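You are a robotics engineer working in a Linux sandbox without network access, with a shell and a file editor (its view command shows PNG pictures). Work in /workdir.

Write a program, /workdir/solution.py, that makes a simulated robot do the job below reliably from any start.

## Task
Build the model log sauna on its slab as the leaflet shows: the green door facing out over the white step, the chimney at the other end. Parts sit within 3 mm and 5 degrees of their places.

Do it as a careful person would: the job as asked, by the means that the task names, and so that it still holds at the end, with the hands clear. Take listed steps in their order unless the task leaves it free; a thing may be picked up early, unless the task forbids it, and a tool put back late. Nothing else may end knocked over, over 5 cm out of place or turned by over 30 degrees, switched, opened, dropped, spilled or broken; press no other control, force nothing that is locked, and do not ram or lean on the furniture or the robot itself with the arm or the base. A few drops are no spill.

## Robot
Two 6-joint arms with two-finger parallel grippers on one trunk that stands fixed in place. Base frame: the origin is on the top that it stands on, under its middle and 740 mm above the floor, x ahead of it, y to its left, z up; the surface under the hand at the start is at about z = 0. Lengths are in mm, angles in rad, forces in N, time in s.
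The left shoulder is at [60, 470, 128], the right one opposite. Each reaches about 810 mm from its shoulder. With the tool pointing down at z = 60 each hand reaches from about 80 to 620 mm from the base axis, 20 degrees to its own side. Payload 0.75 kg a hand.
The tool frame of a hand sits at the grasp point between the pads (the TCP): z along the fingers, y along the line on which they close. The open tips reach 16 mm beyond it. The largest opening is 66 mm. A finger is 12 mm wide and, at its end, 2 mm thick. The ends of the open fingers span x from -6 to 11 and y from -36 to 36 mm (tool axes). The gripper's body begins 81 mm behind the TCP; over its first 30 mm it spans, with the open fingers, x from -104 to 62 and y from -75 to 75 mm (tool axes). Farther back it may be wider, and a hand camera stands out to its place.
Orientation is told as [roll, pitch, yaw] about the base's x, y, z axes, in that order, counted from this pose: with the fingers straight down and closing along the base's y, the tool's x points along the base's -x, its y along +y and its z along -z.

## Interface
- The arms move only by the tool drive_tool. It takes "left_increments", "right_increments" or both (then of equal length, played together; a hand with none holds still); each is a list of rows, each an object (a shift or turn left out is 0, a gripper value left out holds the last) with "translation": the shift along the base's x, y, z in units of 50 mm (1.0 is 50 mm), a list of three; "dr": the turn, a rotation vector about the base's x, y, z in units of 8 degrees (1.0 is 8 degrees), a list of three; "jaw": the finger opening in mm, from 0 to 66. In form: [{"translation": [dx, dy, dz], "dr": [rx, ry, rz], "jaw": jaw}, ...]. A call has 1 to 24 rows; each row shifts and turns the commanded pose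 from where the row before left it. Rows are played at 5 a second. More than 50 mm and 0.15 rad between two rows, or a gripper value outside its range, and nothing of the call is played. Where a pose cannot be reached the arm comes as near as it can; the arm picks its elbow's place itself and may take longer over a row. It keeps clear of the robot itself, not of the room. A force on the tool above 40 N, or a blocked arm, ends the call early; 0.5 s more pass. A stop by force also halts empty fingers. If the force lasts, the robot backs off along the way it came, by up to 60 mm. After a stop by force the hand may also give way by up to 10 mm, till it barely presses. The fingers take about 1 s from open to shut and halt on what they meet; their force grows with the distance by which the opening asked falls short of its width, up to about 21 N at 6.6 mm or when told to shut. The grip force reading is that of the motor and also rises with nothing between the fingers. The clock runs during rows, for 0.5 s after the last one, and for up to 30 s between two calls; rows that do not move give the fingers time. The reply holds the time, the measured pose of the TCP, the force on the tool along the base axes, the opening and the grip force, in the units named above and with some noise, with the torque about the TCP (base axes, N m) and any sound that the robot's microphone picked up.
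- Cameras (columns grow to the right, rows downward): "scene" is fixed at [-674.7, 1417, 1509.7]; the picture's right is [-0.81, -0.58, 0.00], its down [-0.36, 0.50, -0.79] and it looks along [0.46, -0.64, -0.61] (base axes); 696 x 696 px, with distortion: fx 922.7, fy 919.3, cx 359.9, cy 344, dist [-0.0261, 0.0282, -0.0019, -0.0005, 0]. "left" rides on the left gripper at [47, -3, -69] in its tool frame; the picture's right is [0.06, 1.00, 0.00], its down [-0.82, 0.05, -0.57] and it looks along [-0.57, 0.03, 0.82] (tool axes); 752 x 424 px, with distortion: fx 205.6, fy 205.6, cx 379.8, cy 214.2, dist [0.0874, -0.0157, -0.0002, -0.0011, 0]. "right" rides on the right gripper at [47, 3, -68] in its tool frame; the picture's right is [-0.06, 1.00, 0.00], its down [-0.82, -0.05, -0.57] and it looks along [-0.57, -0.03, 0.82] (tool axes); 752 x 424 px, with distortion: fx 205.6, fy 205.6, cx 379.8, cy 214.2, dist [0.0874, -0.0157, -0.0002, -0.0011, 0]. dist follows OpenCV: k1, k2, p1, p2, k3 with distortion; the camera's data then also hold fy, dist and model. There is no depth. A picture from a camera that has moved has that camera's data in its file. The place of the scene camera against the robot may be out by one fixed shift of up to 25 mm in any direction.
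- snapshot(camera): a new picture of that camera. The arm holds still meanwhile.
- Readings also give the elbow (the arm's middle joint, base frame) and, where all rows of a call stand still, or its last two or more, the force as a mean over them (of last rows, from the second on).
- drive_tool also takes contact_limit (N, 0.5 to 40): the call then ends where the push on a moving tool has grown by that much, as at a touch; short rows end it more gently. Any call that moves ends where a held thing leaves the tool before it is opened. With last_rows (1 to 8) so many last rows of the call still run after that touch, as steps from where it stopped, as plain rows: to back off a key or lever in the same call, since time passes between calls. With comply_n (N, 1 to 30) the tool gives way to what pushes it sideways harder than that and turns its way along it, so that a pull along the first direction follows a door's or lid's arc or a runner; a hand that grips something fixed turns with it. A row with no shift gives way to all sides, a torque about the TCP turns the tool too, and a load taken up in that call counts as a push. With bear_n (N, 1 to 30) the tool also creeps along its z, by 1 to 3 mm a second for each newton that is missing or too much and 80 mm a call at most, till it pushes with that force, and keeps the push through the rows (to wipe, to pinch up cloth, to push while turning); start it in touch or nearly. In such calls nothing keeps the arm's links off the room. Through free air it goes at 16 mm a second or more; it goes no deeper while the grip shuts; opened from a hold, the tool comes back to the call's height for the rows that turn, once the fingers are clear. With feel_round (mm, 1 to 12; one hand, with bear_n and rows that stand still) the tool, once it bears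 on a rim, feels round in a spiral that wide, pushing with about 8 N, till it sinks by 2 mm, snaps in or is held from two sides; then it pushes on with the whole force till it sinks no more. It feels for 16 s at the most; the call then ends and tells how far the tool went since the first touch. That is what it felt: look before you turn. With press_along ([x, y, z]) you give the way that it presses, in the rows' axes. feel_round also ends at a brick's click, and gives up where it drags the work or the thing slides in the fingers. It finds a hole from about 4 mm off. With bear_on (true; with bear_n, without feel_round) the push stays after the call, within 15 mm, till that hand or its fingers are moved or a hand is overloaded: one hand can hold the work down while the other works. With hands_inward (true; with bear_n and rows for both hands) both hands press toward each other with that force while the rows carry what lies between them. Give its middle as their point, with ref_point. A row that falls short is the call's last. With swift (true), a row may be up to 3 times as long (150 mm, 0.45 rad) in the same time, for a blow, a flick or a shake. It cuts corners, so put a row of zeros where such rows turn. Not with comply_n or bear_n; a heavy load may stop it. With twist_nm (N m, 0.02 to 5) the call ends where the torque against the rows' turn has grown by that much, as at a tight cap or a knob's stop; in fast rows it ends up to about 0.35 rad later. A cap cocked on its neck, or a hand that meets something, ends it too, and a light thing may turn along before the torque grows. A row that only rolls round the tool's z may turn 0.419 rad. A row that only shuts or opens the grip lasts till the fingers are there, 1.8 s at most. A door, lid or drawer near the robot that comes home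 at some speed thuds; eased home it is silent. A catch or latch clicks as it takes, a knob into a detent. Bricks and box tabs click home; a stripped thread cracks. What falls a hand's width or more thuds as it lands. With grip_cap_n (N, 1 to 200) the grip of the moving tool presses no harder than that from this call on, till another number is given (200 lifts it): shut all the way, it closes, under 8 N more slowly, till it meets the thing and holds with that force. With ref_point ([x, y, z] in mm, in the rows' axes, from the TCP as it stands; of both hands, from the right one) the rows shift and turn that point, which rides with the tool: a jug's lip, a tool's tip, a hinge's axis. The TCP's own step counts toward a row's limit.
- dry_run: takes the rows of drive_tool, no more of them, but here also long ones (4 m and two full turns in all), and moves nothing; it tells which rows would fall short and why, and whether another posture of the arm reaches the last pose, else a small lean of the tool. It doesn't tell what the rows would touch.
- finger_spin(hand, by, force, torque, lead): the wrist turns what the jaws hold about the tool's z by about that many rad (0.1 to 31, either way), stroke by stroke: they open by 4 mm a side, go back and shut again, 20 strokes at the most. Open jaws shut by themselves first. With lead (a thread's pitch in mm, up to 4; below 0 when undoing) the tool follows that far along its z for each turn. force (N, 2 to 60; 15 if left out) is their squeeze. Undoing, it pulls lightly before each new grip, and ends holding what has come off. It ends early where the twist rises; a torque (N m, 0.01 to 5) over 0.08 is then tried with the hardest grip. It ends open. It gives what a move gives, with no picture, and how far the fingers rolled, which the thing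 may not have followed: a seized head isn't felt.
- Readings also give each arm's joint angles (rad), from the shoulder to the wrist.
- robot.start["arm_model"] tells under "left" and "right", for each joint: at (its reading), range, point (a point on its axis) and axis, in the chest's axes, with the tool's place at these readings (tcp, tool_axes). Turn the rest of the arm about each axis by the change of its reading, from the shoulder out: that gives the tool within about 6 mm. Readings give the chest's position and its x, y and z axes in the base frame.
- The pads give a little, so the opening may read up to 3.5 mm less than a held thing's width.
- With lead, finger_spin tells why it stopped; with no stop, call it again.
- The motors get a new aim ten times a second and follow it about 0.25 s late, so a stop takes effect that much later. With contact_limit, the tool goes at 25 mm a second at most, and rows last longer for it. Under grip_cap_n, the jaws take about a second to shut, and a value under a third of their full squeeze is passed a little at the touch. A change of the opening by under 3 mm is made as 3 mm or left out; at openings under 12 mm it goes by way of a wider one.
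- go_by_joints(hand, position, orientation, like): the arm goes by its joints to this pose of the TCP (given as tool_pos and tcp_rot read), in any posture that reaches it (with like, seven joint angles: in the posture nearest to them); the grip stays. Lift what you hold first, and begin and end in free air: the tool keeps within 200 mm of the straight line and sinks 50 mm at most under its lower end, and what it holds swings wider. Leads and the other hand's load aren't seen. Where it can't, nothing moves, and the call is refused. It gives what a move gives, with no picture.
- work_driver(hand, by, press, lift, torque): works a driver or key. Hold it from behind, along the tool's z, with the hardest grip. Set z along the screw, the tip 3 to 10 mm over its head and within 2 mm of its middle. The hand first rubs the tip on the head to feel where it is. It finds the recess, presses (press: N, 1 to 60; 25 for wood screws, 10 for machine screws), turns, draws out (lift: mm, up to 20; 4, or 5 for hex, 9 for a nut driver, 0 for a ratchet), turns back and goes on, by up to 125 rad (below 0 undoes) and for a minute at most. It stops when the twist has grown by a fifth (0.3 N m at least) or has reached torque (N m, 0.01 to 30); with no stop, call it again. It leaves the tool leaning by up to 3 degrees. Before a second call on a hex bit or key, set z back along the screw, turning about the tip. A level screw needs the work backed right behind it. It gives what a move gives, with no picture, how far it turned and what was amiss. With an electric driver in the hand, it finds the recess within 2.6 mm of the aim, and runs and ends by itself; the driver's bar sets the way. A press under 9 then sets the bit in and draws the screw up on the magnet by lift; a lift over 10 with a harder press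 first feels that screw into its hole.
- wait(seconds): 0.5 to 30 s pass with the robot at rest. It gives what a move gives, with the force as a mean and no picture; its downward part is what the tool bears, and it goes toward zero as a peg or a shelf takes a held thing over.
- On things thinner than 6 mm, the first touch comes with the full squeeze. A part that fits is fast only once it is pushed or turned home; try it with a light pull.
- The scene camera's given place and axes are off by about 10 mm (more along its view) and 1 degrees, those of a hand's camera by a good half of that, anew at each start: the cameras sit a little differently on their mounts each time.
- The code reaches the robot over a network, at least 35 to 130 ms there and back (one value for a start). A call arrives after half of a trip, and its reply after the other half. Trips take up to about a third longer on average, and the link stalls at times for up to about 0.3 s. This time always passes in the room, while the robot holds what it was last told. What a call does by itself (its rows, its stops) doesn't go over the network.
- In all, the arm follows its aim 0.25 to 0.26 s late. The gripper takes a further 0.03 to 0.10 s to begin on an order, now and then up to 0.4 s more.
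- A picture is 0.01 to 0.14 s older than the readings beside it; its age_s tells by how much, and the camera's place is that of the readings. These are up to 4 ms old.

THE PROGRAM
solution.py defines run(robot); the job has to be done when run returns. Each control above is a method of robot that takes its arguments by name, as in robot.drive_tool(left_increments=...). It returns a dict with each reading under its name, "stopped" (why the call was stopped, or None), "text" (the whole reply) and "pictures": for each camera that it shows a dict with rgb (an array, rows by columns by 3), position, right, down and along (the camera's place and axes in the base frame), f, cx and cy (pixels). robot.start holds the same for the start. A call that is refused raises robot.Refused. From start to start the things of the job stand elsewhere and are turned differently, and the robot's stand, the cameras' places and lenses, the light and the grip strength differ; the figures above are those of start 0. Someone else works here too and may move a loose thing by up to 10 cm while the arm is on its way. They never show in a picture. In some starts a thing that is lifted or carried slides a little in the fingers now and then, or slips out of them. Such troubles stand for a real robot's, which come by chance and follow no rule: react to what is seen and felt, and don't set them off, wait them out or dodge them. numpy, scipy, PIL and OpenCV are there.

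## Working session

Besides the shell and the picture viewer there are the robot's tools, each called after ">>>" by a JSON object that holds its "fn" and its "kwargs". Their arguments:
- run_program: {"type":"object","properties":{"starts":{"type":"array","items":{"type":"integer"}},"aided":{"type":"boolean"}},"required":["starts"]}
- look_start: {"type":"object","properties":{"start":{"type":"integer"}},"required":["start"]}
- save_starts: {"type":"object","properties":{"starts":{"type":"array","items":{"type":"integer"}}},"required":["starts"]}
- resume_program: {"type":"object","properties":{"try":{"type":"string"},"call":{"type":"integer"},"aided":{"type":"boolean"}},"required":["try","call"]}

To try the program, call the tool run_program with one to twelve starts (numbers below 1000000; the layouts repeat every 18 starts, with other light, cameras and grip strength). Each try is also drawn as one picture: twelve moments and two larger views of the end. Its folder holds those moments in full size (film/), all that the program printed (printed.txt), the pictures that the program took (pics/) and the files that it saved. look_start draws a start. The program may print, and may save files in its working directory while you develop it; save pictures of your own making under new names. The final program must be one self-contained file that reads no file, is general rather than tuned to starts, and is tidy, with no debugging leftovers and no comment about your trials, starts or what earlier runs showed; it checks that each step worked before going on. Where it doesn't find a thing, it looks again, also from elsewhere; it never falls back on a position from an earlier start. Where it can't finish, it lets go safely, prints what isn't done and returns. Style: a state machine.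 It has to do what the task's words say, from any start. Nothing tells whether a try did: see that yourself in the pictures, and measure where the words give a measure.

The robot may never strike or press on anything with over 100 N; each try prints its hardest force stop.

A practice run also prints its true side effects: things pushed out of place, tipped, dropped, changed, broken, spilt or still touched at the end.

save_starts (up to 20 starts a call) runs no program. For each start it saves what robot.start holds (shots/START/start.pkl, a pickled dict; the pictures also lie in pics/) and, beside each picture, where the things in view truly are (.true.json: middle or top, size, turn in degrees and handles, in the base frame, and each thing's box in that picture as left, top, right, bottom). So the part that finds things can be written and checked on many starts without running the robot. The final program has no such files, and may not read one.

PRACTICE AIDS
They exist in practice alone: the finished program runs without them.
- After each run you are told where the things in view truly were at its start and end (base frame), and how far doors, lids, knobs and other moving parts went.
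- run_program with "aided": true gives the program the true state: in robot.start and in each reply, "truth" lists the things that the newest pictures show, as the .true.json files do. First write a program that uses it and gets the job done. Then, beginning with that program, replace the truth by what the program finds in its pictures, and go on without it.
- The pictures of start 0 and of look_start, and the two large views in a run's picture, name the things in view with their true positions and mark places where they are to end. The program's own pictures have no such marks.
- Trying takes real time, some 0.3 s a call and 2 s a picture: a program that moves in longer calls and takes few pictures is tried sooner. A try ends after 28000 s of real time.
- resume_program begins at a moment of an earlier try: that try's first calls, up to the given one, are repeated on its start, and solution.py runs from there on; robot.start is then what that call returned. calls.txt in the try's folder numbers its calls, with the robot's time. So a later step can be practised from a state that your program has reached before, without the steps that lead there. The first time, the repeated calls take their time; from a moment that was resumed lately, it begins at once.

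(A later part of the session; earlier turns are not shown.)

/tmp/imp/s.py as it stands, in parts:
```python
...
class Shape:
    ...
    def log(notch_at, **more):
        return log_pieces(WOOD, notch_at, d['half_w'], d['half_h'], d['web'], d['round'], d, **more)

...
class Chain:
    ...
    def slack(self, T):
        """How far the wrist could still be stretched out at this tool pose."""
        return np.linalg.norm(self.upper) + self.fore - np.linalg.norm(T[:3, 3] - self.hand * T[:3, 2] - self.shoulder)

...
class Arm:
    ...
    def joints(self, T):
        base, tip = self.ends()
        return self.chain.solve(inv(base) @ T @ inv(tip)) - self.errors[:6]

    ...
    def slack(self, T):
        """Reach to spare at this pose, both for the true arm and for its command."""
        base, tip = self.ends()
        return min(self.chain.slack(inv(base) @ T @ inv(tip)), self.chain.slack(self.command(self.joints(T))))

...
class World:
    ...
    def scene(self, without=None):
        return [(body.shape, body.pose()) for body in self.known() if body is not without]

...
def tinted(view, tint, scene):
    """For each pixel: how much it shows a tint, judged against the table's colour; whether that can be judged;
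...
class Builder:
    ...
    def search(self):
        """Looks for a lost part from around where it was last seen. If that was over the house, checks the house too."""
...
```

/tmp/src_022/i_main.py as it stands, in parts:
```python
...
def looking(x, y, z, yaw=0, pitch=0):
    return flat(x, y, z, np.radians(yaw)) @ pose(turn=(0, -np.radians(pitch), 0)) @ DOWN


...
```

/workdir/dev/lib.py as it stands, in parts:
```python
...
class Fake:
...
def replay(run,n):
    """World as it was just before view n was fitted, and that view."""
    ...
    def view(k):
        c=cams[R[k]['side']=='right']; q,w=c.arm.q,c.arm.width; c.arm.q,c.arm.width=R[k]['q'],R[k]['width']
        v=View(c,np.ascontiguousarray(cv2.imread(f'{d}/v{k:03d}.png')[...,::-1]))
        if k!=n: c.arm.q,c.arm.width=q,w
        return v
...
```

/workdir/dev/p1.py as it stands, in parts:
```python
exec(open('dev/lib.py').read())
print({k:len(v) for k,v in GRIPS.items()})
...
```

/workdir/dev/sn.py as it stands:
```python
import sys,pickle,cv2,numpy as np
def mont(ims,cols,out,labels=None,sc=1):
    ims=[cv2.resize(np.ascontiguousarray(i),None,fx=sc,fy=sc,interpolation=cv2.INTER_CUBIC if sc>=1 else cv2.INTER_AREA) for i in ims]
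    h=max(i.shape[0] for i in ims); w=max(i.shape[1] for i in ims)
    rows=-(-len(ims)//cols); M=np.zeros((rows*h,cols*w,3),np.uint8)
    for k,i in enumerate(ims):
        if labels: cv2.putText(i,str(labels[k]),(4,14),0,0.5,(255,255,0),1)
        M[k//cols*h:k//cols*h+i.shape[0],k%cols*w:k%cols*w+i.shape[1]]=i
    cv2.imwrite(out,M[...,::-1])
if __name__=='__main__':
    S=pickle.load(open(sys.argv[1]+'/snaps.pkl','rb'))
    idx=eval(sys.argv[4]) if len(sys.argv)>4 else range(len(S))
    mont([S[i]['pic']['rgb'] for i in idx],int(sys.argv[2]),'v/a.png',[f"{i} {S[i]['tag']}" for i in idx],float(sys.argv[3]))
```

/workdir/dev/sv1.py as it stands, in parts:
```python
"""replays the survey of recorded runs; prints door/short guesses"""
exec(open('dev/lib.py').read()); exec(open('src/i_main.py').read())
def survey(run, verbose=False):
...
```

View /workdir/v/a.png

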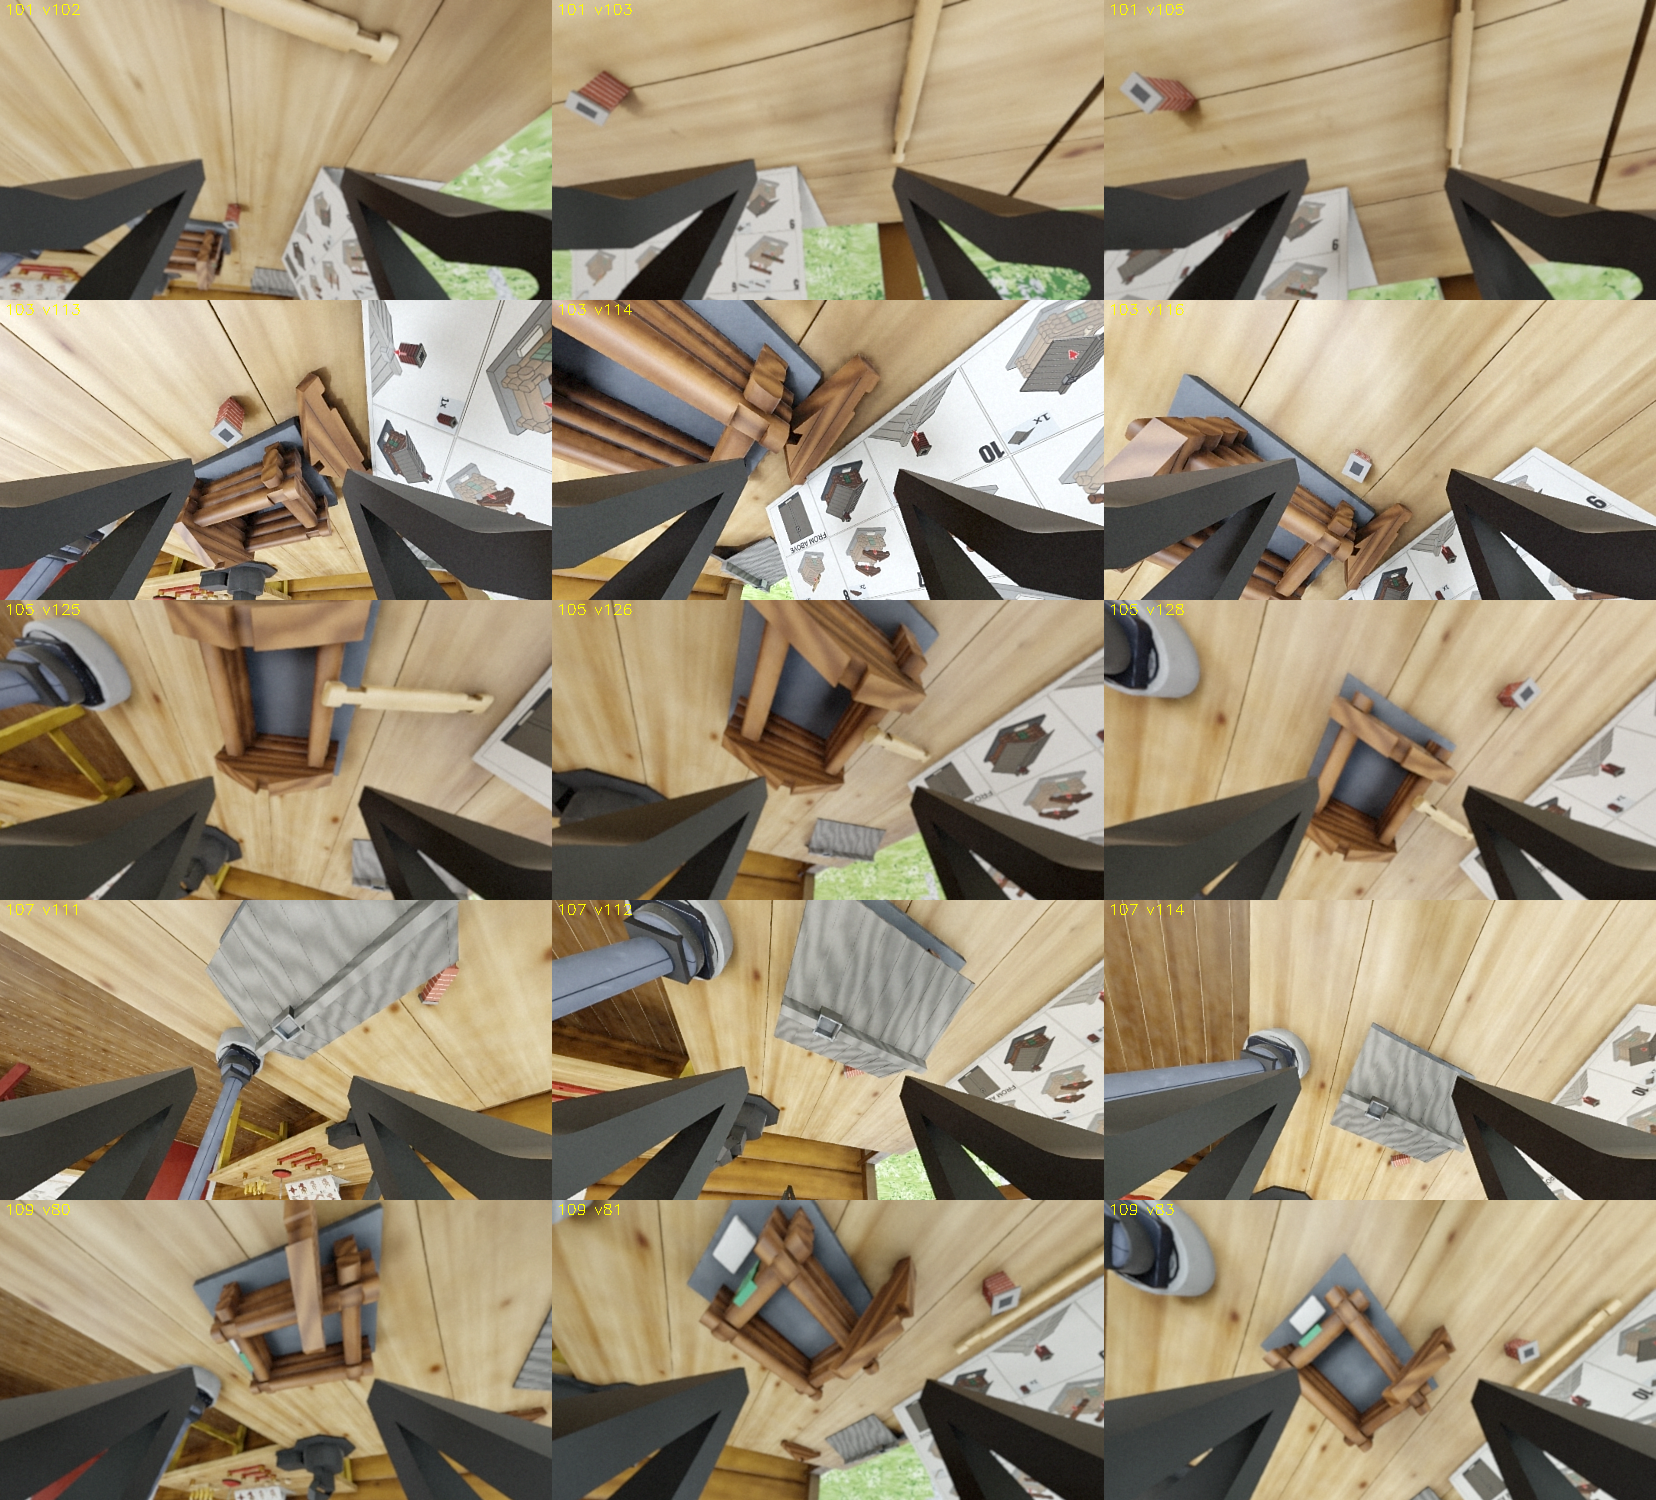

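```bash
cd /workdir && export OMP_NUM_THREADS=1 OPENBLAS_NUM_THREADS=1 && (python dev/id1.py 022_start109 80 83 "(286,50,90)" > /tmp/o1.txt 2>&1; python dev/id1.py 022_start101 102 105 "(498,352,12)" > /tmp/o3.txt 2>&1 ) & cd /workdir; export OMP_NUM_THREADS=1 OPENBLAS_NUM_THREADS=1; python dev/id1.py 022_start105 125 128 "(316,2,130)" > /tmp/o2.txt 2>&1;  python dev/id1.py 022_start103 113 116 "(495,-31,12)" > /tmp/o4.txt 2>&1; wait; tail -n 30 /tmp/o[1-4].txt; for r in 101:559:666 105:660:709 107:600:642 103:620:690; do IFS=: read n a b <<< "$r"; echo "== $n"; awk -F'[][ ]+' -v a=$a -v b=$b '$2>=a && $2<=b' runs/022_start$n/log.txt | grep -v "^\[.*\]     " | grep "ACCID\|FORGET\|LOCATE\|SEARCH\|INSPECT\|JOB" | cut -c1-170;  awk -F'[][ ]+' -v a=$a -v b=$b '$2>=a && $2<=b' runs/022_start$n/log.txt | grep -o "fit v[0-9]*" | sort -u | tr '\n' ' ' | sed 's/fit //g'; echo; done
```

```text
==> /tmp/o1.txt <==
   alone 935
   guess [205.47  19.26 106.11] roll -0 -> 0.23/185 net -87 house 777 [205.1   19.19 105.92] x [-0.31 -0.95 -0.  ] z [ 0. -0.  1.] roll 0 goal False
   guess [205.48  19.26 111.11] roll -0 -> 0.25/196 net -82 house 780 [206.43  16.15 110.52] x [-0.31 -0.95 -0.  ] z [ 0. -0.  1.] roll 0 goal False
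   guess [338.24 -25.16 106.01] roll -0 -> 0.22/170 net -89 house 799 [338.04 -24.6  105.6 ] x [-0.32 -0.95 -0.  ] z [-0.  0.  1.] roll 0 goal False
   guess [338.24 -25.16 111.01] roll -0 -> 0.18/180 net -108 house 787 [337.06 -25.44 109.77] x [-0.33 -0.95 -0.  ] z [ 0. -0.  1.] roll 0 goal False
   guess [334.25  84.39  69.98] roll 128 -> 0.40/192 net -32 house 945 [333.05  84.11  71.64] x [ 0.31  0.12 -0.94] z [-0.35 -0.9  -0.24] roll 0 goal False
24 s
gable MISSING
[array([360., 105.,  12.]), array([365.,  50.,  12.])]

==> /tmp/o2.txt <==
   alone 903
   guess [300.55   4.98 125.97] roll 0 -> 0.36/318 net -82 house 837 [300.09   5.53 125.97] x [-0.04  1.   -0.  ] z [0. 0. 1.] roll 0 goal False
   guess [300.56   4.99 130.97] roll 0 -> 0.45/340 net -14 house 824 [300.69   7.69 129.41] x [-0.03  1.   -0.01] z [0.01 0.01 1.  ] roll 0 goal False
   guess [404.3  -86.66  69.9 ] roll -0 -> 0.19/68 net -30 house 883 [402.39 -84.25  67.91] x [ 0.54 -0.43 -0.73] z [ 0.55 -0.48  0.69] roll 1 goal False
   guess [404.3  -86.66  69.9 ] roll 90 -> 0.22/74 net -39 house 890 [403.95 -83.33  68.94] x [ 0.5  -0.46 -0.73] z [-0.65 -0.76  0.04] roll 87 goal False
   guess [404.3  -86.66  69.9 ] roll 45 -> 0.14/73 net -50 house 892 [404.92 -86.58  69.42] x [ 0.52 -0.41 -0.75] z [ 0.01 -0.88  0.48] roll 44 goal False
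   guess [404.3  -86.66  69.9 ] roll -45 -> 0.31/71 net -22 house 888 [402.91 -84.82  67.87] x [ 0.55 -0.44 -0.71] z [0.84 0.3  0.46] roll -49 goal False
32 s
beam MISSING
[array([ -42.5, -162.5,   12. ]), array([ -40. , -302.5,   12. ])]

==> /tmp/o3.txt <==
   alone 49
   guess [296.14 -28.76 126.08] roll -0 -> 0.21/5 net -1 house 44 [296.13 -28.75 125.99] x [ 1.   -0.01 -0.  ] z [0. 0. 1.] roll -0 goal False
   guess [296.14 -28.76 131.08] roll -0 -> 0.35/8 net -0 house 43 [296.66 -28.82 131.09] x [ 1.   -0.01 -0.  ] z [ 0. -0.  1.] roll 0 goal False
   guess [354.85 494.52  74.33] roll -0 -> 0.02/21 net -19 house 49 [355.06 494.7   74.55] x [ 0.37  0.51 -0.77] z [0.46 0.62 0.63] roll 0 goal False
   guess [354.85 494.52  74.33] roll 90 -> 0.17/19 net -7 house 49 [355.93 495.04  73.18] x [ 0.34  0.53 -0.78] z [ 0.83 -0.56 -0.02] roll 92 goal False
   guess [354.85 494.52  74.33] roll 45 -> 0.03/18 net -16 house 49 [354.9  494.54  74.36] x [ 0.37  0.51 -0.77] z [0.89 0.03 0.45] roll 45 goal False
   guess [354.85 494.52  74.33] roll -45 -> 0.08/24 net -17 house 49 [355.64 494.55  72.75] x [ 0.36  0.55 -0.75] z [-0.28  0.83  0.48] roll -44 goal False
9 s
beam MISSING
[array([482.5, 440. ,  12. ]), array([592.5, 617.5,  12. ])]

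==> /tmp/o4.txt <==
   alone 855
   guess [421.39 -75.21 105.5 ] roll -0 -> 0.31/235 net -65 house 655 [420.58 -75.57 105.5 ] x [ 0.05 -1.    0.01] z [-0.    0.01  1.  ] roll 0 goal False
   guess [421.4 -75.2 110.5] roll -0 -> 0.19/236 net -126 house 655 [422.55 -76.94 109.53] x [ 0.05 -1.   -0.01] z [ 0.02 -0.    1.  ] roll 0 goal False
   guess [482.9  -31.83  25.89] roll -41 -> 0.73/275 net 146 house 832 [481.42 -33.69  26.29] x [-0.22  0.98  0.01] z [-0.73 -0.17  0.67] roll 0 goal False
17 s
gable [481.42 -33.69  26.29] x [-0.22  0.98  0.01] z [-0.73 -0.17  0.67] roll 0 goal False
== 101
[ 559 1048.7] INSPECT
[ 559 1048.7] JOB be12 left cost 2.2 lean 22 at [0. 0. 3.] from [479.8 443.    8.5] to goal [ -0.   8. 126.]
[ 563 1073.0]   FORGET be12 [479.8 443.    8.5]
[ 563 1073.0] SEARCH
[ 575 1098.4]   LOCATE be12 8 False 
[ 638 1238.2]   LOCATE be12 2 False 
[ 638 1238.2] INSPECT
[ 651 1296.7]   LOCATE be12 7 True (array([479.7, 439.7,   8.5]), 'z axis', array([ 0.,  0., 10.]))
[ 651 1296.7] INSPECT
[ 651 1296.7] JOB be12 left cost 2.2 lean 22 at [0. 0. 3.] from [479.7 439.7   8.5] to goal [ -0.   8. 126.]
[ 654 1314.7]   FORGET be12 [479.7 439.7   8.5]
[ 654 1314.7] SEARCH
[ 666 1340.6]   LOCATE be12 8 True (array([479.8, 440.4,   8.5]), 'z axis', array([ 0.,  0., 10.]))
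v106 v107 v108 v109 v110 v112 v113 v115 v116 v117 v118 v120 v125 v126 v127 v128 v129 v130 v131 v132 v133 v134 v135 v136 v137 v138 v139 v140 v141 v142 v143 v144 v145 v146 v147 v148 v149 v150 v151 v152 v153 v154 v155 v156 v157 v158 v159 
== 105
[ 671 1343.9]   LOCATE be12 2 False 
[ 671 1343.9] INSPECT
[ 685 1406.8]   LOCATE be12 6 False 
[ 685 1406.8] INSPECT
[ 697 1444.7]   LOCATE be12 6 False 
[ 697 1444.7] INSPECT
[ 709 1462.5]   LOCATE be12 6 False 
[ 709 1462.5] INSPECT
v129 v130 v131 v132 v133 v134 v135 v136 v137 v138 v139 v140 v141 v142 v143 v144 v145 v146 v147 v148 v149 v150 v151 v152 v153 v154 v155 v156 v157 v158 v159 v160 
== 107
[ 605 1165.8]   LOCATE ch14 2 False 
[ 605 1165.8] INSPECT
[ 617 1218.5]   LOCATE ch14 8 False 
[ 617 1218.5] INSPECT
[ 630 1271.6]   LOCATE ch14 2 False 
[ 630 1271.6] INSPECT
[ 642 1297.0]   LOCATE ch14 2 False 
[ 642 1297.0] INSPECT
v115 v116 v117 v118 v119 v120 v121 v122 v123 v124 v125 v126 v127 v128 v129 v130 v131 v132 v133 v134 v135 v136 v137 v138 v139 v140 v141 v142 v143 v144 v145 v146 
== 103
[ 624 1232.1]   FORGET be12 [ 138.4 -161.6    8.8]
[ 624 1232.1]   LOCATE be12 1 True (array([ 138.7, -161.8,    8.8]), 'z axis', array([-0.,  0., 10.]))
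[ 624 1232.1] INSPECT
[ 688 1399.3] INSPECT
v117 v118 v119 v120 v121 v122 v123 v124 v125 v126 v127 v128 v129 v130 v131 v132 v133 v134 v135 v136 v137 v138 v139 v140 v144 v147 v148 v149 v150 v151 v152 v153 v154 v155 v156 
```

```bash
cd /workdir && python - <<'E'
import glob,re
for f in sorted(glob.glob('runs/0[12][0-9]_*/log.txt')):
    L=[l.rstrip() for l in open(f) if not re.search(r'  fit|glide|settle|lower|^\[.*?\]     ',l)]
    for i,l in enumerate(L):
        if 'left the tool' in l or re.search(r'load False.* w (0\.\d|[0-4]\.\d)$',l):
            st=[x for x in L[:i] if re.search(r'\] [A-Z_]+$',x)][-1].split()[-1]; job=[x for x in L[:i] if 'JOB' in x]
            fo=[x for x in L[i:i+8] if 'FORGET' in x]; lo=[x for x in L[i:i+40] if 'LOCATE' in x]
            print(f[5:17],l[:13],st,job[-1][14:35] if job else '', '|',fo[0][22:] if fo else '','|',lo[0][22:120] if lo else '')
E
```

```text
014_start16/ [ 147  305.7] LIFT JOB do7 left cost 1.1 |  do7 [246.2 348.4  51. ] | 
016_start181 [ 316  541.0] CARRY JOB lo1 left cost 0.6 |  lo1 [305.3 101.3 115.2] | 
019_start199 [ 168  386.0] CARRY JOB lo5 right cost 0. |  lo5 [262.5 -78.4  73. ] | 
019_start199 [ 307  594.3] LIFT JOB lo2 left cost 0.4 |  lo2 [323.1 212.5  50.9] | 
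019_start210 [ 147  294.9] CARRY JOB do7 left cost 1.0 |  do7 [374.  177.8  71.8] | 
022_start105 [ 114  267.6] LIFT JOB lo5 left cost 1.1 |  lo5 [272.6 203.4  53. ] |  lo5 7 True (array([271.8, 202.6,  11.7]), 'z axis', array([ 0.,  0., 10.]))
022_start105 [ 444  861.7] LIFT JOB lo0 right cost 1. |  lo0 [ 319.5 -258.3   52.4] |  lo0 7 True (array([ 320. , -208.5,    9.9]), 'z axis', array([ 0.9, 10. , -0.1]))
022_start105 [ 446  864.0] RECOVER JOB lo0 right cost 1. |  |  lo0 7 True (array([ 320. , -208.5,    9.9]), 'z axis', array([ 0.9, 10. , -0.1]))
022_start108 [ 429  796.4] LIFT JOB ga11 left cost 1. |  ga11 [428.2 368.8  40.4] |  ga11 4 True (array([428.7, 368.4,  -0. ]), 'z axis', array([ 0.,  0., 10.]))
022_start110 [ 104  242.2] LIFT JOB lo4 right cost 0. |  lo4 [329.6 -63.5  75.2] |  lo4 8 True (array([329.3, -66.7,  36.6]), 'z axis', array([ 1.1, -7.9,  6. ]))
022_start110 [ 106  244.3] RECOVER JOB lo4 right cost 0. |  |  lo4 8 True (array([329.3, -66.7,  36.6]), 'z axis', array([ 1.1, -7.9,  6. ]))
```

```bash
cd /workdir && dev/L 022_start102 66 80 150; echo ...; dev/L 022_start102 540 575 170;  echo; dev/L 022_start100 476 602 170 | grep -v "CHOOSE\|APPROACH\|NOTE"
```

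```text
[  66  130.8] CHOOSE
[  66  130.8] JOB ch14 right cost 5.4 lean 30 at [ 0.  0. 25.] from [474.2  58.6   0.1] to table [ 460. -280.    0.]
[  66  130.8] APPROACH
[  69  166.5] GRIP
[  72  169.8] RECOVER
[  74  172.5] CHOOSE
[  74  172.5] JOB lo1 right cost 0.3 lean 0 at [0.  0.  0.5] from [ 317.3 -184.8   11.4] to goal [55.  8. 30.]
[  74  172.5] APPROACH
[  77  183.3] GRIP
[  80  187.3]   jaws 0 18.9
[  80  187.3] LIFT
...
[ 540 1074.7]   load True in hand [-0.4 -0.2  0.5  0.  -0.2 -0.2] to seat  w 19.1
[ 540 1074.7] ACCIDENT ch14 side
[ 543 1082.6]   jaws 55 55.0
[ 543 1082.6]   FORGET ch14 [395.5 152.6   9.9]
[ 544 1084.2] RECOVER
[ 546 1086.9] CHOOSE
[ 546 1086.9] SEARCH
[ 559 1114.9]   LOCATE ch14 8 True (array([367.3, 177.1,  28.3]), 'z axis', array([ 6.1, -5.7, -5.5]))
[ 559 1114.9] CHOOSE
[ 559 1114.9] JOB ch14 left cost 15.6 lean -90 at [ 0.  0. 25.] from [367.3 177.1  28.3] to table None
[ 559 1114.9] APPROACH
[ 562 1148.2] GRIP
[ 565 1152.0]   jaws 0 19.1
[ 565 1152.0] LIFT
[ 568 1154.5]   load False in hand [0.5 0.  0.9 0.  0.  0. ] to seat  w 19.1
[ 568 1154.5] RECOVER
[ 570 1157.9] CARRY
[ 570 1157.9] SET_ASIDE
[ 570 1157.9] OFFER
[ 570 1157.9] FINISH
[ 571 1160.8] STOPPED stopped in row 1 (left hand): the force on the tool changed by as much as was asked; the commanded pose now lies on the row's line, as far along as 
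[ 571 1160.8]   FORGET ch14 [374.6 178.2  91.1]
[ 572 1162.0]   jaws 38 38.0
[ 575 1169.6] END lo0 [ 0.2 -0.4  0.1] [313.6 -98.1  77.8]
[ 575 1169.6] END lo1 [-0.2 -0.4  0.3] [313.7 -97.8  29.9]
[ 575 1169.6] END lo2 [ 0.  -0.7  0.3] [313.4 -97.9  53.9]
[ 575 1169.6] END lo3 [-0.5 -0.5  0.2] [329.5  11.4  29.8]
[ 575 1169.6] END lo4 [-0.6 -0.3  0.1] [329.7  11.5  53.7]
[ 575 1169.6] END lo5 [ 0.6  0.  -0. ] [329.9  10.3  77.5]
[ 575 1169.6] END do6 [-0.3  0.1  0. ] [252.9 -33.2  65.8]
[ 575 1169.6] END do7 [-0.7 -0.1  0.1] [252.7 -32.7  41.9]
[ 575 1169.6] END sh8 [-0.3 -0.6  0.2] [390.7 -53.3  41.7]
[ 575 1169.6] END sh9 [-0.1 -0.3  0.1] [391.  -53.5  65.5]
[ 575 1169.6] END ga10 [-0.3 -0.4  0.1] [252.4 -33.1  78.1]
[ 575 1169.6] END ga11 [ 0.6 -0.3 -0.1] [391.  -54.2  77.6]
[ 575 1169.6] END be12 [ 0.8 -0.4  0.2] [321.7 -44.3 125.8]
[ 575 1169.6] END ro13 [ 0.1  1.1 -0.1] [323.2 -43.8  89.1]

[ 476  970.4]   load True in hand [ 0.7 -0.  -0.3 -0.2 -0.  -0. ] to seat  w 19.0
[ 476  970.4] ACCIDENT ga10 side
[ 480  983.3]   jaws 55 55.1
[ 480  983.3]   FORGET ga10 [444.  402.2   6.8]
[ 481  984.9] RECOVER
[ 483  987.6] SEARCH
[ 495 1011.2]   LOCATE ga10 7 True (array([440.9, 401.7,   4.1]), 'z axis', array([-6.5, -0. ,  7.6]))
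[ 495 1011.2] JOB ga11 right cost 1.2 lean 7 at [ 0.  0. 33.] from [ 418.7 -368.1    0.5] to goal [-0.  78.  78.3]
[ 499 1035.3] GRIP
[ 502 1039.0]   jaws 0 19.0
[ 502 1039.0] LIFT
[ 505 1041.5]   load True in hand [-0.8  0.1  1.2  0.1  0.2 -0.1] to seat  w 19.0
[ 505 1041.5] CARRY
[ 506 1046.5] ALIGN
[ 508 1047.6]   load True in hand [-0.8  0.   1.5 -0.   0.  -0.1] to seat [-4.2  1.8 46.9 -0.4  2.1  0.1] w 19.0
[ 519 1057.2]   load True in hand [-0.8  0.1  1.6 -0.   0.  -0.1] to seat [ 1.1 -0.5  9.1  0.6 -0.7 -0.1] w 19.0
[ 519 1057.2] SEAT
[ 520 1059.3] RELEASE
[ 521 1061.4]   jaws 38 38.1
[ 522 1062.7] VERIFY
[ 524 1063.8]   seated True [ 0.7 -0.8 -0.4  0.3  0.4  0.1]
[ 524 1063.8] JOB ga10 left cost 0.0 lean 0 at [ 0.  0. 33.] from [440.9 401.7   4.1] to table None
[ 529 1085.5]   FORGET ga10 [440.9 401.7   4.1]
[ 529 1085.5] SEARCH
[ 541 1110.7]   LOCATE ga10 4 True (array([440.7, 401.7,   4. ]), 'z axis', array([-6.5, -0. ,  7.6]))
[ 541 1110.7] JOB ga10 left cost 0.0 lean 0 at [ 0.  0. 33.] from [440.7 401.7   4. ] to table None
[ 544 1131.8] GRIP
[ 547 1135.6] RECOVER
[ 549 1138.6] JOB ga10 left cost 0.0 lean 0 at [ 0.  0. 33.] from [440.7 401.7   4. ] to table None
[ 553 1152.4]   FORGET ga10 [440.7 401.7   4. ]
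[ 553 1152.4] SEARCH
[ 566 1183.4]   LOCATE ga10 4 True (array([440.1, 402. ,   3.5]), 'z axis', array([-6.5, -0. ,  7.6]))
[ 566 1183.4] JOB ga10 left cost 0.0 lean 0 at [ 0.  0. 33.] from [440.1 402.    3.5] to table None
[ 570 1210.2] GRIP
[ 574 1214.2] RECOVER
[ 576 1217.0] JOB ga10 left cost 1.3 lean 22 at [15.  0. 33.] from [440.1 402.    3.5] to table None
[ 580 1231.3]   FORGET ga10 [440.1 402.    3.5]
[ 580 1231.3] SEARCH
[ 593 1261.0]   LOCATE ga10 5 True (array([436.5, 402.5,   1.6]), 'z axis', array([-5.8, -0.3,  8.1]))
[ 593 1261.0] JOB ga10 left cost 0.9 lean -15 at [-15.   0.  33.] from [436.5 402.5   1.6] to table None
[ 597 1292.9] GRIP
[ 600 1296.2] RECOVER
[ 602 1298.9] END lo0 [0.1 0.1 0.1] [295.5 -30.9  30.1]
[ 602 1298.9] END lo1 [-0.5 -0.   0.3] [295.6 -31.5  54.2]
[ 602 1298.9] END lo2 [-0.5 -0.5  0.2] [296.2 -31.5  78.2]
[ 602 1298.9] END lo3 [-0.1 -0.2  0. ] [299.7  78.9  54.1]
[ 602 1298.9] END lo4 [ 0.2 -1.2 -0.1] [300.6  79.   78. ]
[ 602 1298.9] END lo5 [ 0.  -0.   0.2] [299.5  79.   30.3]
[ 602 1298.9] END do6 [ 0.2  0.  -0.2] [367.5  21.7  41.8]
[ 602 1298.9] END do7 [-0.5 -0.6  0. ] [368.1  21.   66. ]
[ 602 1298.9] END sh8 [-0.1  0.3  0. ] [227.3  26.3  42.1]
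[ 602 1298.9] END sh9 [-0.4 -0.5  0. ] [228.1  26.   66.1]
[ 602 1298.9] END ga11 [ 0.2 -1.4 -0. ] [229.   26.5  78.4]
```

```bash
cd /workdir && for r in 100:258:287 103:276:298 105:469:492 108:603:626 111:198:222; do IFS=: read n a b <<< "$r"; echo "== $n"; awk -F'[][ ]+' -v a=$a -v b=$b '$2>=a && $2<=b' runs/022_start$n/log.txt | grep -v "^\[.*\]     " | awk '/TAKE_OVER/{t=1} /SEPARATE/{t=0} !/  fit/ || t' | grep -v "SET_ASIDE\|CARRY\|LIFT\|OFFER\|settle" | cut -c1-170; done
```

```text
== 100
[ 258  574.6]   glide [-0.6 -2.4  2.  -0.4  0.  -0.8]
[ 259  575.8]   glide [-0.8 -0.3  2.7  0.1 -0.8 -0. ]
[ 261  577.8]   jaws 0 22.3
[ 262  579.1]   glide [-0.6  0.  -4.9  0.1  0.8  0.2]
[ 264  580.2]   load True in hand [-0.3  9.8  7.4 86.5  0.5 23.6] to seat  w 22.3
[ 264  580.2] MEET cost 11.1 [ 200.  -160.   115.5] giver z [-2.6 -7.4 -6.2] taker z [-2.6  7.4 -6.2] at [48.   0.   0.5] lean 22
[ 265  611.5] NOTE left hand out of reach, approached as far as the arm can: row 8 (row 8: the arm is stretched; short by 10.0 mm and 0.017 rad)
[ 265  611.5] RECOVER
[ 267  614.2]   glide [ 0.4  2.3 -0.2 -0.1 -0.4 -0.1]
[ 267  614.2] MEET cost 11.1 [ 200.  -160.   115.5] giver z [-2.6 -7.4 -6.2] taker z [-2.6  7.4 -6.2] at [48.   0.   0.5] lean 22
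[ 269  642.2]   go left [ 202.1 -152.1  121.8] [ 1.2  3.5  0.7 -0.1  1.   0.1]
[ 271  643.3]   load True in hand [   7.3   11.2   10.   -32.7 -127.8  122.3] to seat  w 22.3
[ 271  643.3] TAKE_OVER
[ 272  646.7]   go right [ 262.3 -316.3  139. ] [-0.4 -1.8  4.1 -0.1 -0.4 -1. ]
[ 273  648.9]   glide [-4.2 -1.2 -4.3 -0.6  0.3 -0.1]
[ 275  650.0]   fit v64 lo1:0.93/104 view [ 0.  0. -0. -0.  0.  0.]
[ 276  651.4]   glide [ 0.  -0.9 -0.6 -0.4 -0.1  0.3]
[ 277  652.6]   glide [ 0.3  0.7 -0.5 -0.  -0.3 -0.3]
[ 278  654.2]   jaws 0 18.9
[ 278  654.2] SEPARATE
[ 279  655.4]   jaws 40 40.1
[ 280  657.1]   glide [ 1.   0.8  1.6 -0.2  0.2  0.4]
[ 281  659.3]   glide [-0.2 -2.4  5.7 -0.4  0.3 -0.3]
[ 283  669.0]   go left [230. 470. 250.] [ 0.5  2.7  2.3  2.1  0.4 -0.8]
[ 285  670.1]   load True in hand [-0.3 -0.   1.2  0.  -0.4 -0. ] to seat  w 18.9
[ 287  681.2]   go right [ 286.3 -120.    57.3] [-1.2 -5.   7.1 -1.9  1.5 -1.1]
[ 287  681.2] ALIGN
== 103
[ 276  542.5]   jaws 0 22.5
[ 277  543.9]   glide [ 1.7 -1.1  1.1 -0.6 -0.5  0.3]
[ 279  545.0]   load True in hand [ -2.   -6.9   6.4 -83.2  -0.4 -34. ] to seat  w 22.5
[ 279  545.0] MEET cost 11.4 [320. 160. 110.] giver z [-2.5 -7.6 -6. ] taker z [-2.5  7.6 -6. ] at [-72.    0.    0.5] lean -22
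[ 281  580.5]   go left [330.2 170.1 109.9] [-6.8 -0.2  9.8  0.7  0.1  0.4]
[ 283  581.6]   load True in hand [ 22.2  -6.9  16.5 -47.8 127.1 117.5] to seat  w 22.5
[ 283  581.6] TAKE_OVER
[ 284  587.9]   go right [276.6 -14.2 181.5] [-2.6 -4.5  8.  -0.6  0.1 -0.3]
[ 285  590.1]   glide [ 1.5  1.8 -6.5 -0.5  0.3 -0.5]
[ 287  591.2]   fit v64 do6:0.93/80 view [0. 0. 0. 0. 0. 0.]
[ 288  592.7]   glide [-0.4 -1.  -0.4  0.3  0.1  0.2]
[ 289  593.9]   glide [ 0.6  1.   0.6 -0.1  0.2  0. ]
[ 290  595.3]   jaws 0 19.2
[ 290  595.3] SEPARATE
[ 291  596.6]   jaws 40 40.5
[ 292  598.2]   glide [ 1.7  0.2  4.2 -0.7 -0.4  0.2]
[ 293  600.5]   glide [ 1.8 -0.4  4.1 -0.5 -0.2  0.1]
[ 294  604.0]   go left [230. 470. 250.] [-0.8 -2.4  5.6 -1.1 -0.2  0.2]
[ 296  605.1]   load True in hand [-1.1  0.   1.4 -0.3 -0.1 -0.3] to seat  w 19.2
[ 298  614.4]   go right [ 330.8 -281.3   59.9] [-1.2  1.1  2.4 -1.5  1.8  0.3]
[ 298  614.4] ALIGN
== 105
[ 469  924.5]   jaws 0 22.1
[ 470  925.9]   glide [ 0.3 -0.4 -0.5  0.3 -0.   0.1]
[ 472  927.0]   load True in hand [  2.7   8.5   8.6  87.    0.2 -23.1] to seat  w 22.1
[ 472  927.0] MEET cost 12.3 [440.    0.  131.1] giver z [-2.6  7.4 -6.2] taker z [-2.6 -7.4 -6.2] at [48.   0.   0.5] lean 22
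[ 473  951.2]   go right [440.2  -5.4 137.7] [-1.3 -0.3  1.1 -1.5  1.5  1.4]
[ 475  952.3]   load True in hand [  2.4   8.5   8.7  86.9   0.3 -23.1] to seat  w 22.1
[ 475  952.3] TAKE_OVER
[ 477  961.1]   go left [415.2 159.  192.6] [ 2.8  1.1  9.9  2.1  1.6 -0.5]
[ 478  963.3]   glide [-2.1  1.6 -5.1  0.4 -0.1 -0.7]
[ 480  964.4]   fit v103 lo0:0.84/92 view [-0.  0. -0. -0. -0.  0.]
[ 481  965.9]   glide [ 1.7  0.   0.7  0.1 -0.3  0.5]
[ 482  967.1]   glide [-0.2  1.5 -1.1  0.3  0.3  0. ]
[ 483  968.5]   jaws 0 18.8
[ 483  968.5] SEPARATE
[ 484  970.1]   jaws 40 40.3
[ 485  971.7]   glide [-0.8  3.3 -3.1  0.3  0.3 -0. ]
[ 486  973.8]   glide [-0.5  1.1  4.1  0.5  0.2  0. ]
[ 488  980.5]   go right [ 230. -470.  250.] [ 4.9  2.8 -1.7  0.7 -0.1  0.7]
[ 490  981.6]   load True in hand [-0.3 -0.   0.3  0.3 -0.1 -0.2] to seat  w 18.8
[ 492  993.7]   go left [407.  326.8  58. ] [-1.4 -5.   4.2  0.5 -0.1 -0.6]
[ 492  993.7] ALIGN
== 108
[ 603 1177.1]   jaws 0 16.2
[ 604 1178.5]   glide [-2.6 -0.3 -1.   0.3  0.3  0.1]
[ 606 1179.8]   load True in hand [ -2.3  -9.1   9.6 -86.9  -0.1 -23.3] to seat  w 16.2
[ 606 1179.8] MEET cost 12.8 [260.  160.  171.1] giver z [-2.7 -7.3 -6.3] taker z [-2.7  7.3 -6.3] at [48.  0.  3.] lean 15
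[ 608 1206.1]   go left [264.4 167.8 176.2] [ 4.5  2.   3.2 -0.2  0.3  0.2]
[ 610 1207.2]   load True in hand [   7.3   -8.8   12.4   33.4 -127.3 -122.4] to seat  w 16.2
[ 610 1207.2] TAKE_OVER
[ 612 1219.0]   go right [238.4   6.  233.9] [ 3.  -5.7  2.6 -2.3  0.8  1.2]
[ 613 1221.2]   glide [-3.   2.9 -2.7  0.   0.3  0.4]
[ 615 1222.2]   fit v135 be12:0.93/37 view [-0. -0. -0.  0.  0. -0.]
[ 616 1223.5]   glide [ 0.8 -0.7  1.8 -0.2  0.3 -0. ]
[ 617 1224.7]   glide [-0.2 -0.9 -0.5 -0.3  0.1 -0.2]
[ 618 1226.2]   jaws 0 12.8
[ 618 1226.2] SEPARATE
[ 619 1227.4]   jaws 34 34.2
[ 620 1229.0]   glide [ 1.2 -2.  -0.7 -0.1  0.5  0.4]
[ 621 1231.2]   glide [ 0.2 -0.1  2.5 -0.3  0.2  0.2]
[ 622 1234.4]   go left [230. 470. 250.] [ 2.4 -1.2  1.4 -1.2  1.1 -0.3]
[ 624 1235.5]   load True in hand [ 0.6  0.1 -0.5 -0.2 -0.4  0. ] to seat  w 12.8
[ 625 1242.0]   go right [ 174.5 -133.9   59.1] [ 2.1  0.3  6.5 -0.9  1.9 -0. ]
[ 625 1242.0] ALIGN
== 111
[ 198  435.1]   jaws 0 22.1
[ 199  436.6]   glide [ 1.9  3.  -0.8  0.2 -0.9  0.3]
[ 201  437.7]   load True in hand [  0.   -8.    8.1 -90.   -0.  -12.2] to seat  w 22.1
[ 201  437.7] MEET cost 13.4 [440.    0.  112.5] giver z [-2.6  7.3 -6.3] taker z [-2.6 -7.3 -6.3] at [72.   0.   0.5] lean 30
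[ 203  472.4]   go right [443.5  -6.7 116.5] [ 2.4 -7.6  2.2 -2.   1.3  0.5]
[ 205  473.6]   load True in hand [  0.   -8.2   8.1 -90.   -0.  -12.2] to seat  w 22.1
[ 205  473.6] TAKE_OVER
[ 207  482.1]   go left [407.8 163.3 194.9] [-0.   3.5  5.6  1.8  2.1 -0.4]
[ 208  484.4]   glide [-0.6 -0.7 -3.1  0.4 -0.2 -0.5]
[ 210  485.5]   fit v49 sh8:0.81/65 view [-0. -0.  0.  0. -0. -0.]
[ 211  487.1]   glide [ 1.7  2.4  1.7  0.1 -0.5  0.4]
[ 212  488.3]   glide [-1.5  0.4 -3.2  0.4  0.4 -0.1]
[ 214  490.6]   jaws 0 19.2
[ 214  490.6] SEPARATE
[ 215  492.1]   jaws 40 40.3
[ 216  493.7]   glide [-2.  -0.  -7.  -0.1  1.   0. ]
[ 217  495.9]   glide [-1.9  0.9  0.  -0.5 -0.3 -0.3]
[ 218  500.6]   go right [ 230. -470.  250.] [ 3.6 -1.8 -2.8 -0.5 -0.1 -0.3]
[ 220  501.7]   load True in hand [ 0.8 -0.2  0.4 -0.9  0.3  0.8] to seat  w 19.2
[ 221  509.2]   go left [262.3 120.2  57.7] [0.4 1.9 2.6 2.3 1.3 0.7]
[ 221  509.2] ALIGN
```

```bash
cd /workdir && export OMP_NUM_THREADS=1 OPENBLAS_NUM_THREADS=1 && cat dev/sub.py && python - <<'E'
exec(open('dev/lib.py').read()); exec(open('src/i_main.py').read())
W,v=replay('022_start104',29); a=W.arms[0]; print(a.chain.limits, a.chain.upper,a.chain.fore,a.chain.hand,a.chain.sign)
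for z in (60,150,200,250,300,350,400,440):
    print(z,[f"{a.joints(looking(60+r,470,z))[4]:.2f}/{a.slack(looking(60+r,470,z)):.0f}" for r in (100,200,300,400,500,550,600)])
E
cat dev/p1.py
```

```text
def sub(f,a,b,n=1):
    s=open(f).read(); assert s.count(a)>=1,(f,a); assert n==0 or s.count(a)==n,(f,a,s.count(a)); open(f,'w').write(s.replace(a,b))
sh,c,k,e,w,g,h,m=['/workdir/src/'+x+'.py' for x in 'b_shapes c_edges d_kin e_arm f_world g_find h_plan i_main'.split()]
[[-3.05  3.05]
 [-1.82  1.22]
 [ 0.03  3.11]
 [-3.05  3.05]
 [-1.83  2.2 ]
 [-3.05  3.05]] [ 59.58  -0.   300.17] 299.9953999546478 199.74215879478226 [-1.  1.  1. -1.  1. -1.]
60 ['1.16/441', '0.96/367', '0.96/278', '1.07/183', '1.27/87', '1.43/38', '1.78/-8']
150 ['1.53/363', '1.33/307', '1.28/233', '1.35/147', '1.53/56', '1.74/10', '1.92/-34']
200 ['1.69/317', '1.51/269', '1.45/201', '1.51/121', '1.71/34', '2.02/-7', '1.99/-53']
250 ['1.84/269', '1.67/227', '1.62/166', '1.68/91', '1.94/9', '2.09/-31', '2.06/-75']
300 ['1.98/221', '1.83/184', '1.79/128', '1.86/59', '2.20/-17', '2.16/-58', '2.12/-100']
350 ['2.12/173', '1.99/139', '1.96/89', '2.09/24', '2.27/-48', '2.22/-87', '2.18/-127']
400 ['2.27/124', '2.16/94', '2.17/47', '2.43/-12', '2.32/-81', '2.27/-119', '2.23/-157']
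440 ['2.40/85', '2.32/57', '2.40/13', '2.47/-43', '2.36/-109', '2.31/-145', '2.27/-183']
exec(open('dev/lib.py').read())
print({k:len(v) for k,v in GRIPS.items()})
def world(s):
    r=Fake(pickle.load(open(f'shots/{s}/start.pkl','rb'))); W=World([Arm(r,h) for h in('left','right')]); B=truth(s)
    W.put(W.slab,B[0][1],spread(1,1,1,1))
    for k,T in B[1:]: W.put(next(p for p in W.parts if p.kind==k and p.local is None),T,spread(1,1,1,1))
    x=max([520]+[c[0]+8 for p in W.parts for c in apply(p.local,p.shape.points) if -130<c[1]<260 and p.kind!='roof']); y=max([50]+[c[1]+225 for p in W.parts if p.kind=='roof' for c in apply(p.local,p.shape.points) if c[0]>x])
    x,y={13:(530,0),6:(558,47),2:(565,16),10:(547,86),1:(567,96),8:(521,99),9:(558,75),17:(561,72),0:(540,60)}.get(s,(x,y))
    W.put(W.leaflet,flat(x,y,0,0),spread(1,1,1,1)); return W
def desc(j):
    G=j.grip.pose@pose(PAD); r=np.degrees(np.linalg.norm(rotvec(inv(j.pick)@j.grip.pose)))
    return f"{j.part.kind[:2]}{'' if j.goal else '*'}:{j.arm.side[0]}{j.cost:.1f}({np.degrees(np.arcsin(j.grip.pose[2,0])):.0f},{np.linalg.norm(G[:2,3]):.0f}{f',R{r:.0f}' if r>1 else ''})"+('' if j.goal else str(j.place[:2,3].round()))
if __name__=='__main__':
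  for s in eval(sys.argv[1]):
    W=world(s); out=[]; t=time.time(); P=Planner(W)
    while P.open_goals() and len(out)<22:
        j=P.next_job()
        if not j: out.append('FAIL:'+P.open_goals()[0].kind); break
        if j.cost>2 or not j.goal: out.append(desc(j))
        W.put(j.part,j.place,spread(1,1,1,1),W.slab if j.goal else None); j.part.goal=j.goal
    print(s,round(time.time()-t),*out,flush=True)
```

```bash
cd /workdir && export OMP_NUM_THREADS=1 OPENBLAS_NUM_THREADS=1 && cat > dev/tv.py <<'E'
exec(open('dev/lib.py').read())
ims=[];names=[]
for run,ks,tint in eval(sys.argv[1]):
    W,v=replay(run,ks[-1])
    for k in ks:
        v=W.view(k); value,judged,covered,explained,depth=tinted(v,tint,W.scene())
        im=(255*(v.rgb/255.)**.8)*.7; im[...,2]+=255*value*judged*~explained; im[...,1]+=90*value*judged*explained
        ims.append(im.clip(0,255).astype(np.uint8)[:300,100:652]); names.append(f'{run[-3:]} v{k}')
mont(ims,3,'v/a.png',names)
E
python dev/tv.py "[('022_start101',(102,103,105),'pale'),('022_start105',(125,126,128),'pale'),('022_start101',(127,128,130),'pale'),('022_start107',(125,128,131),'brick')]"
```

```text
(no output)
```

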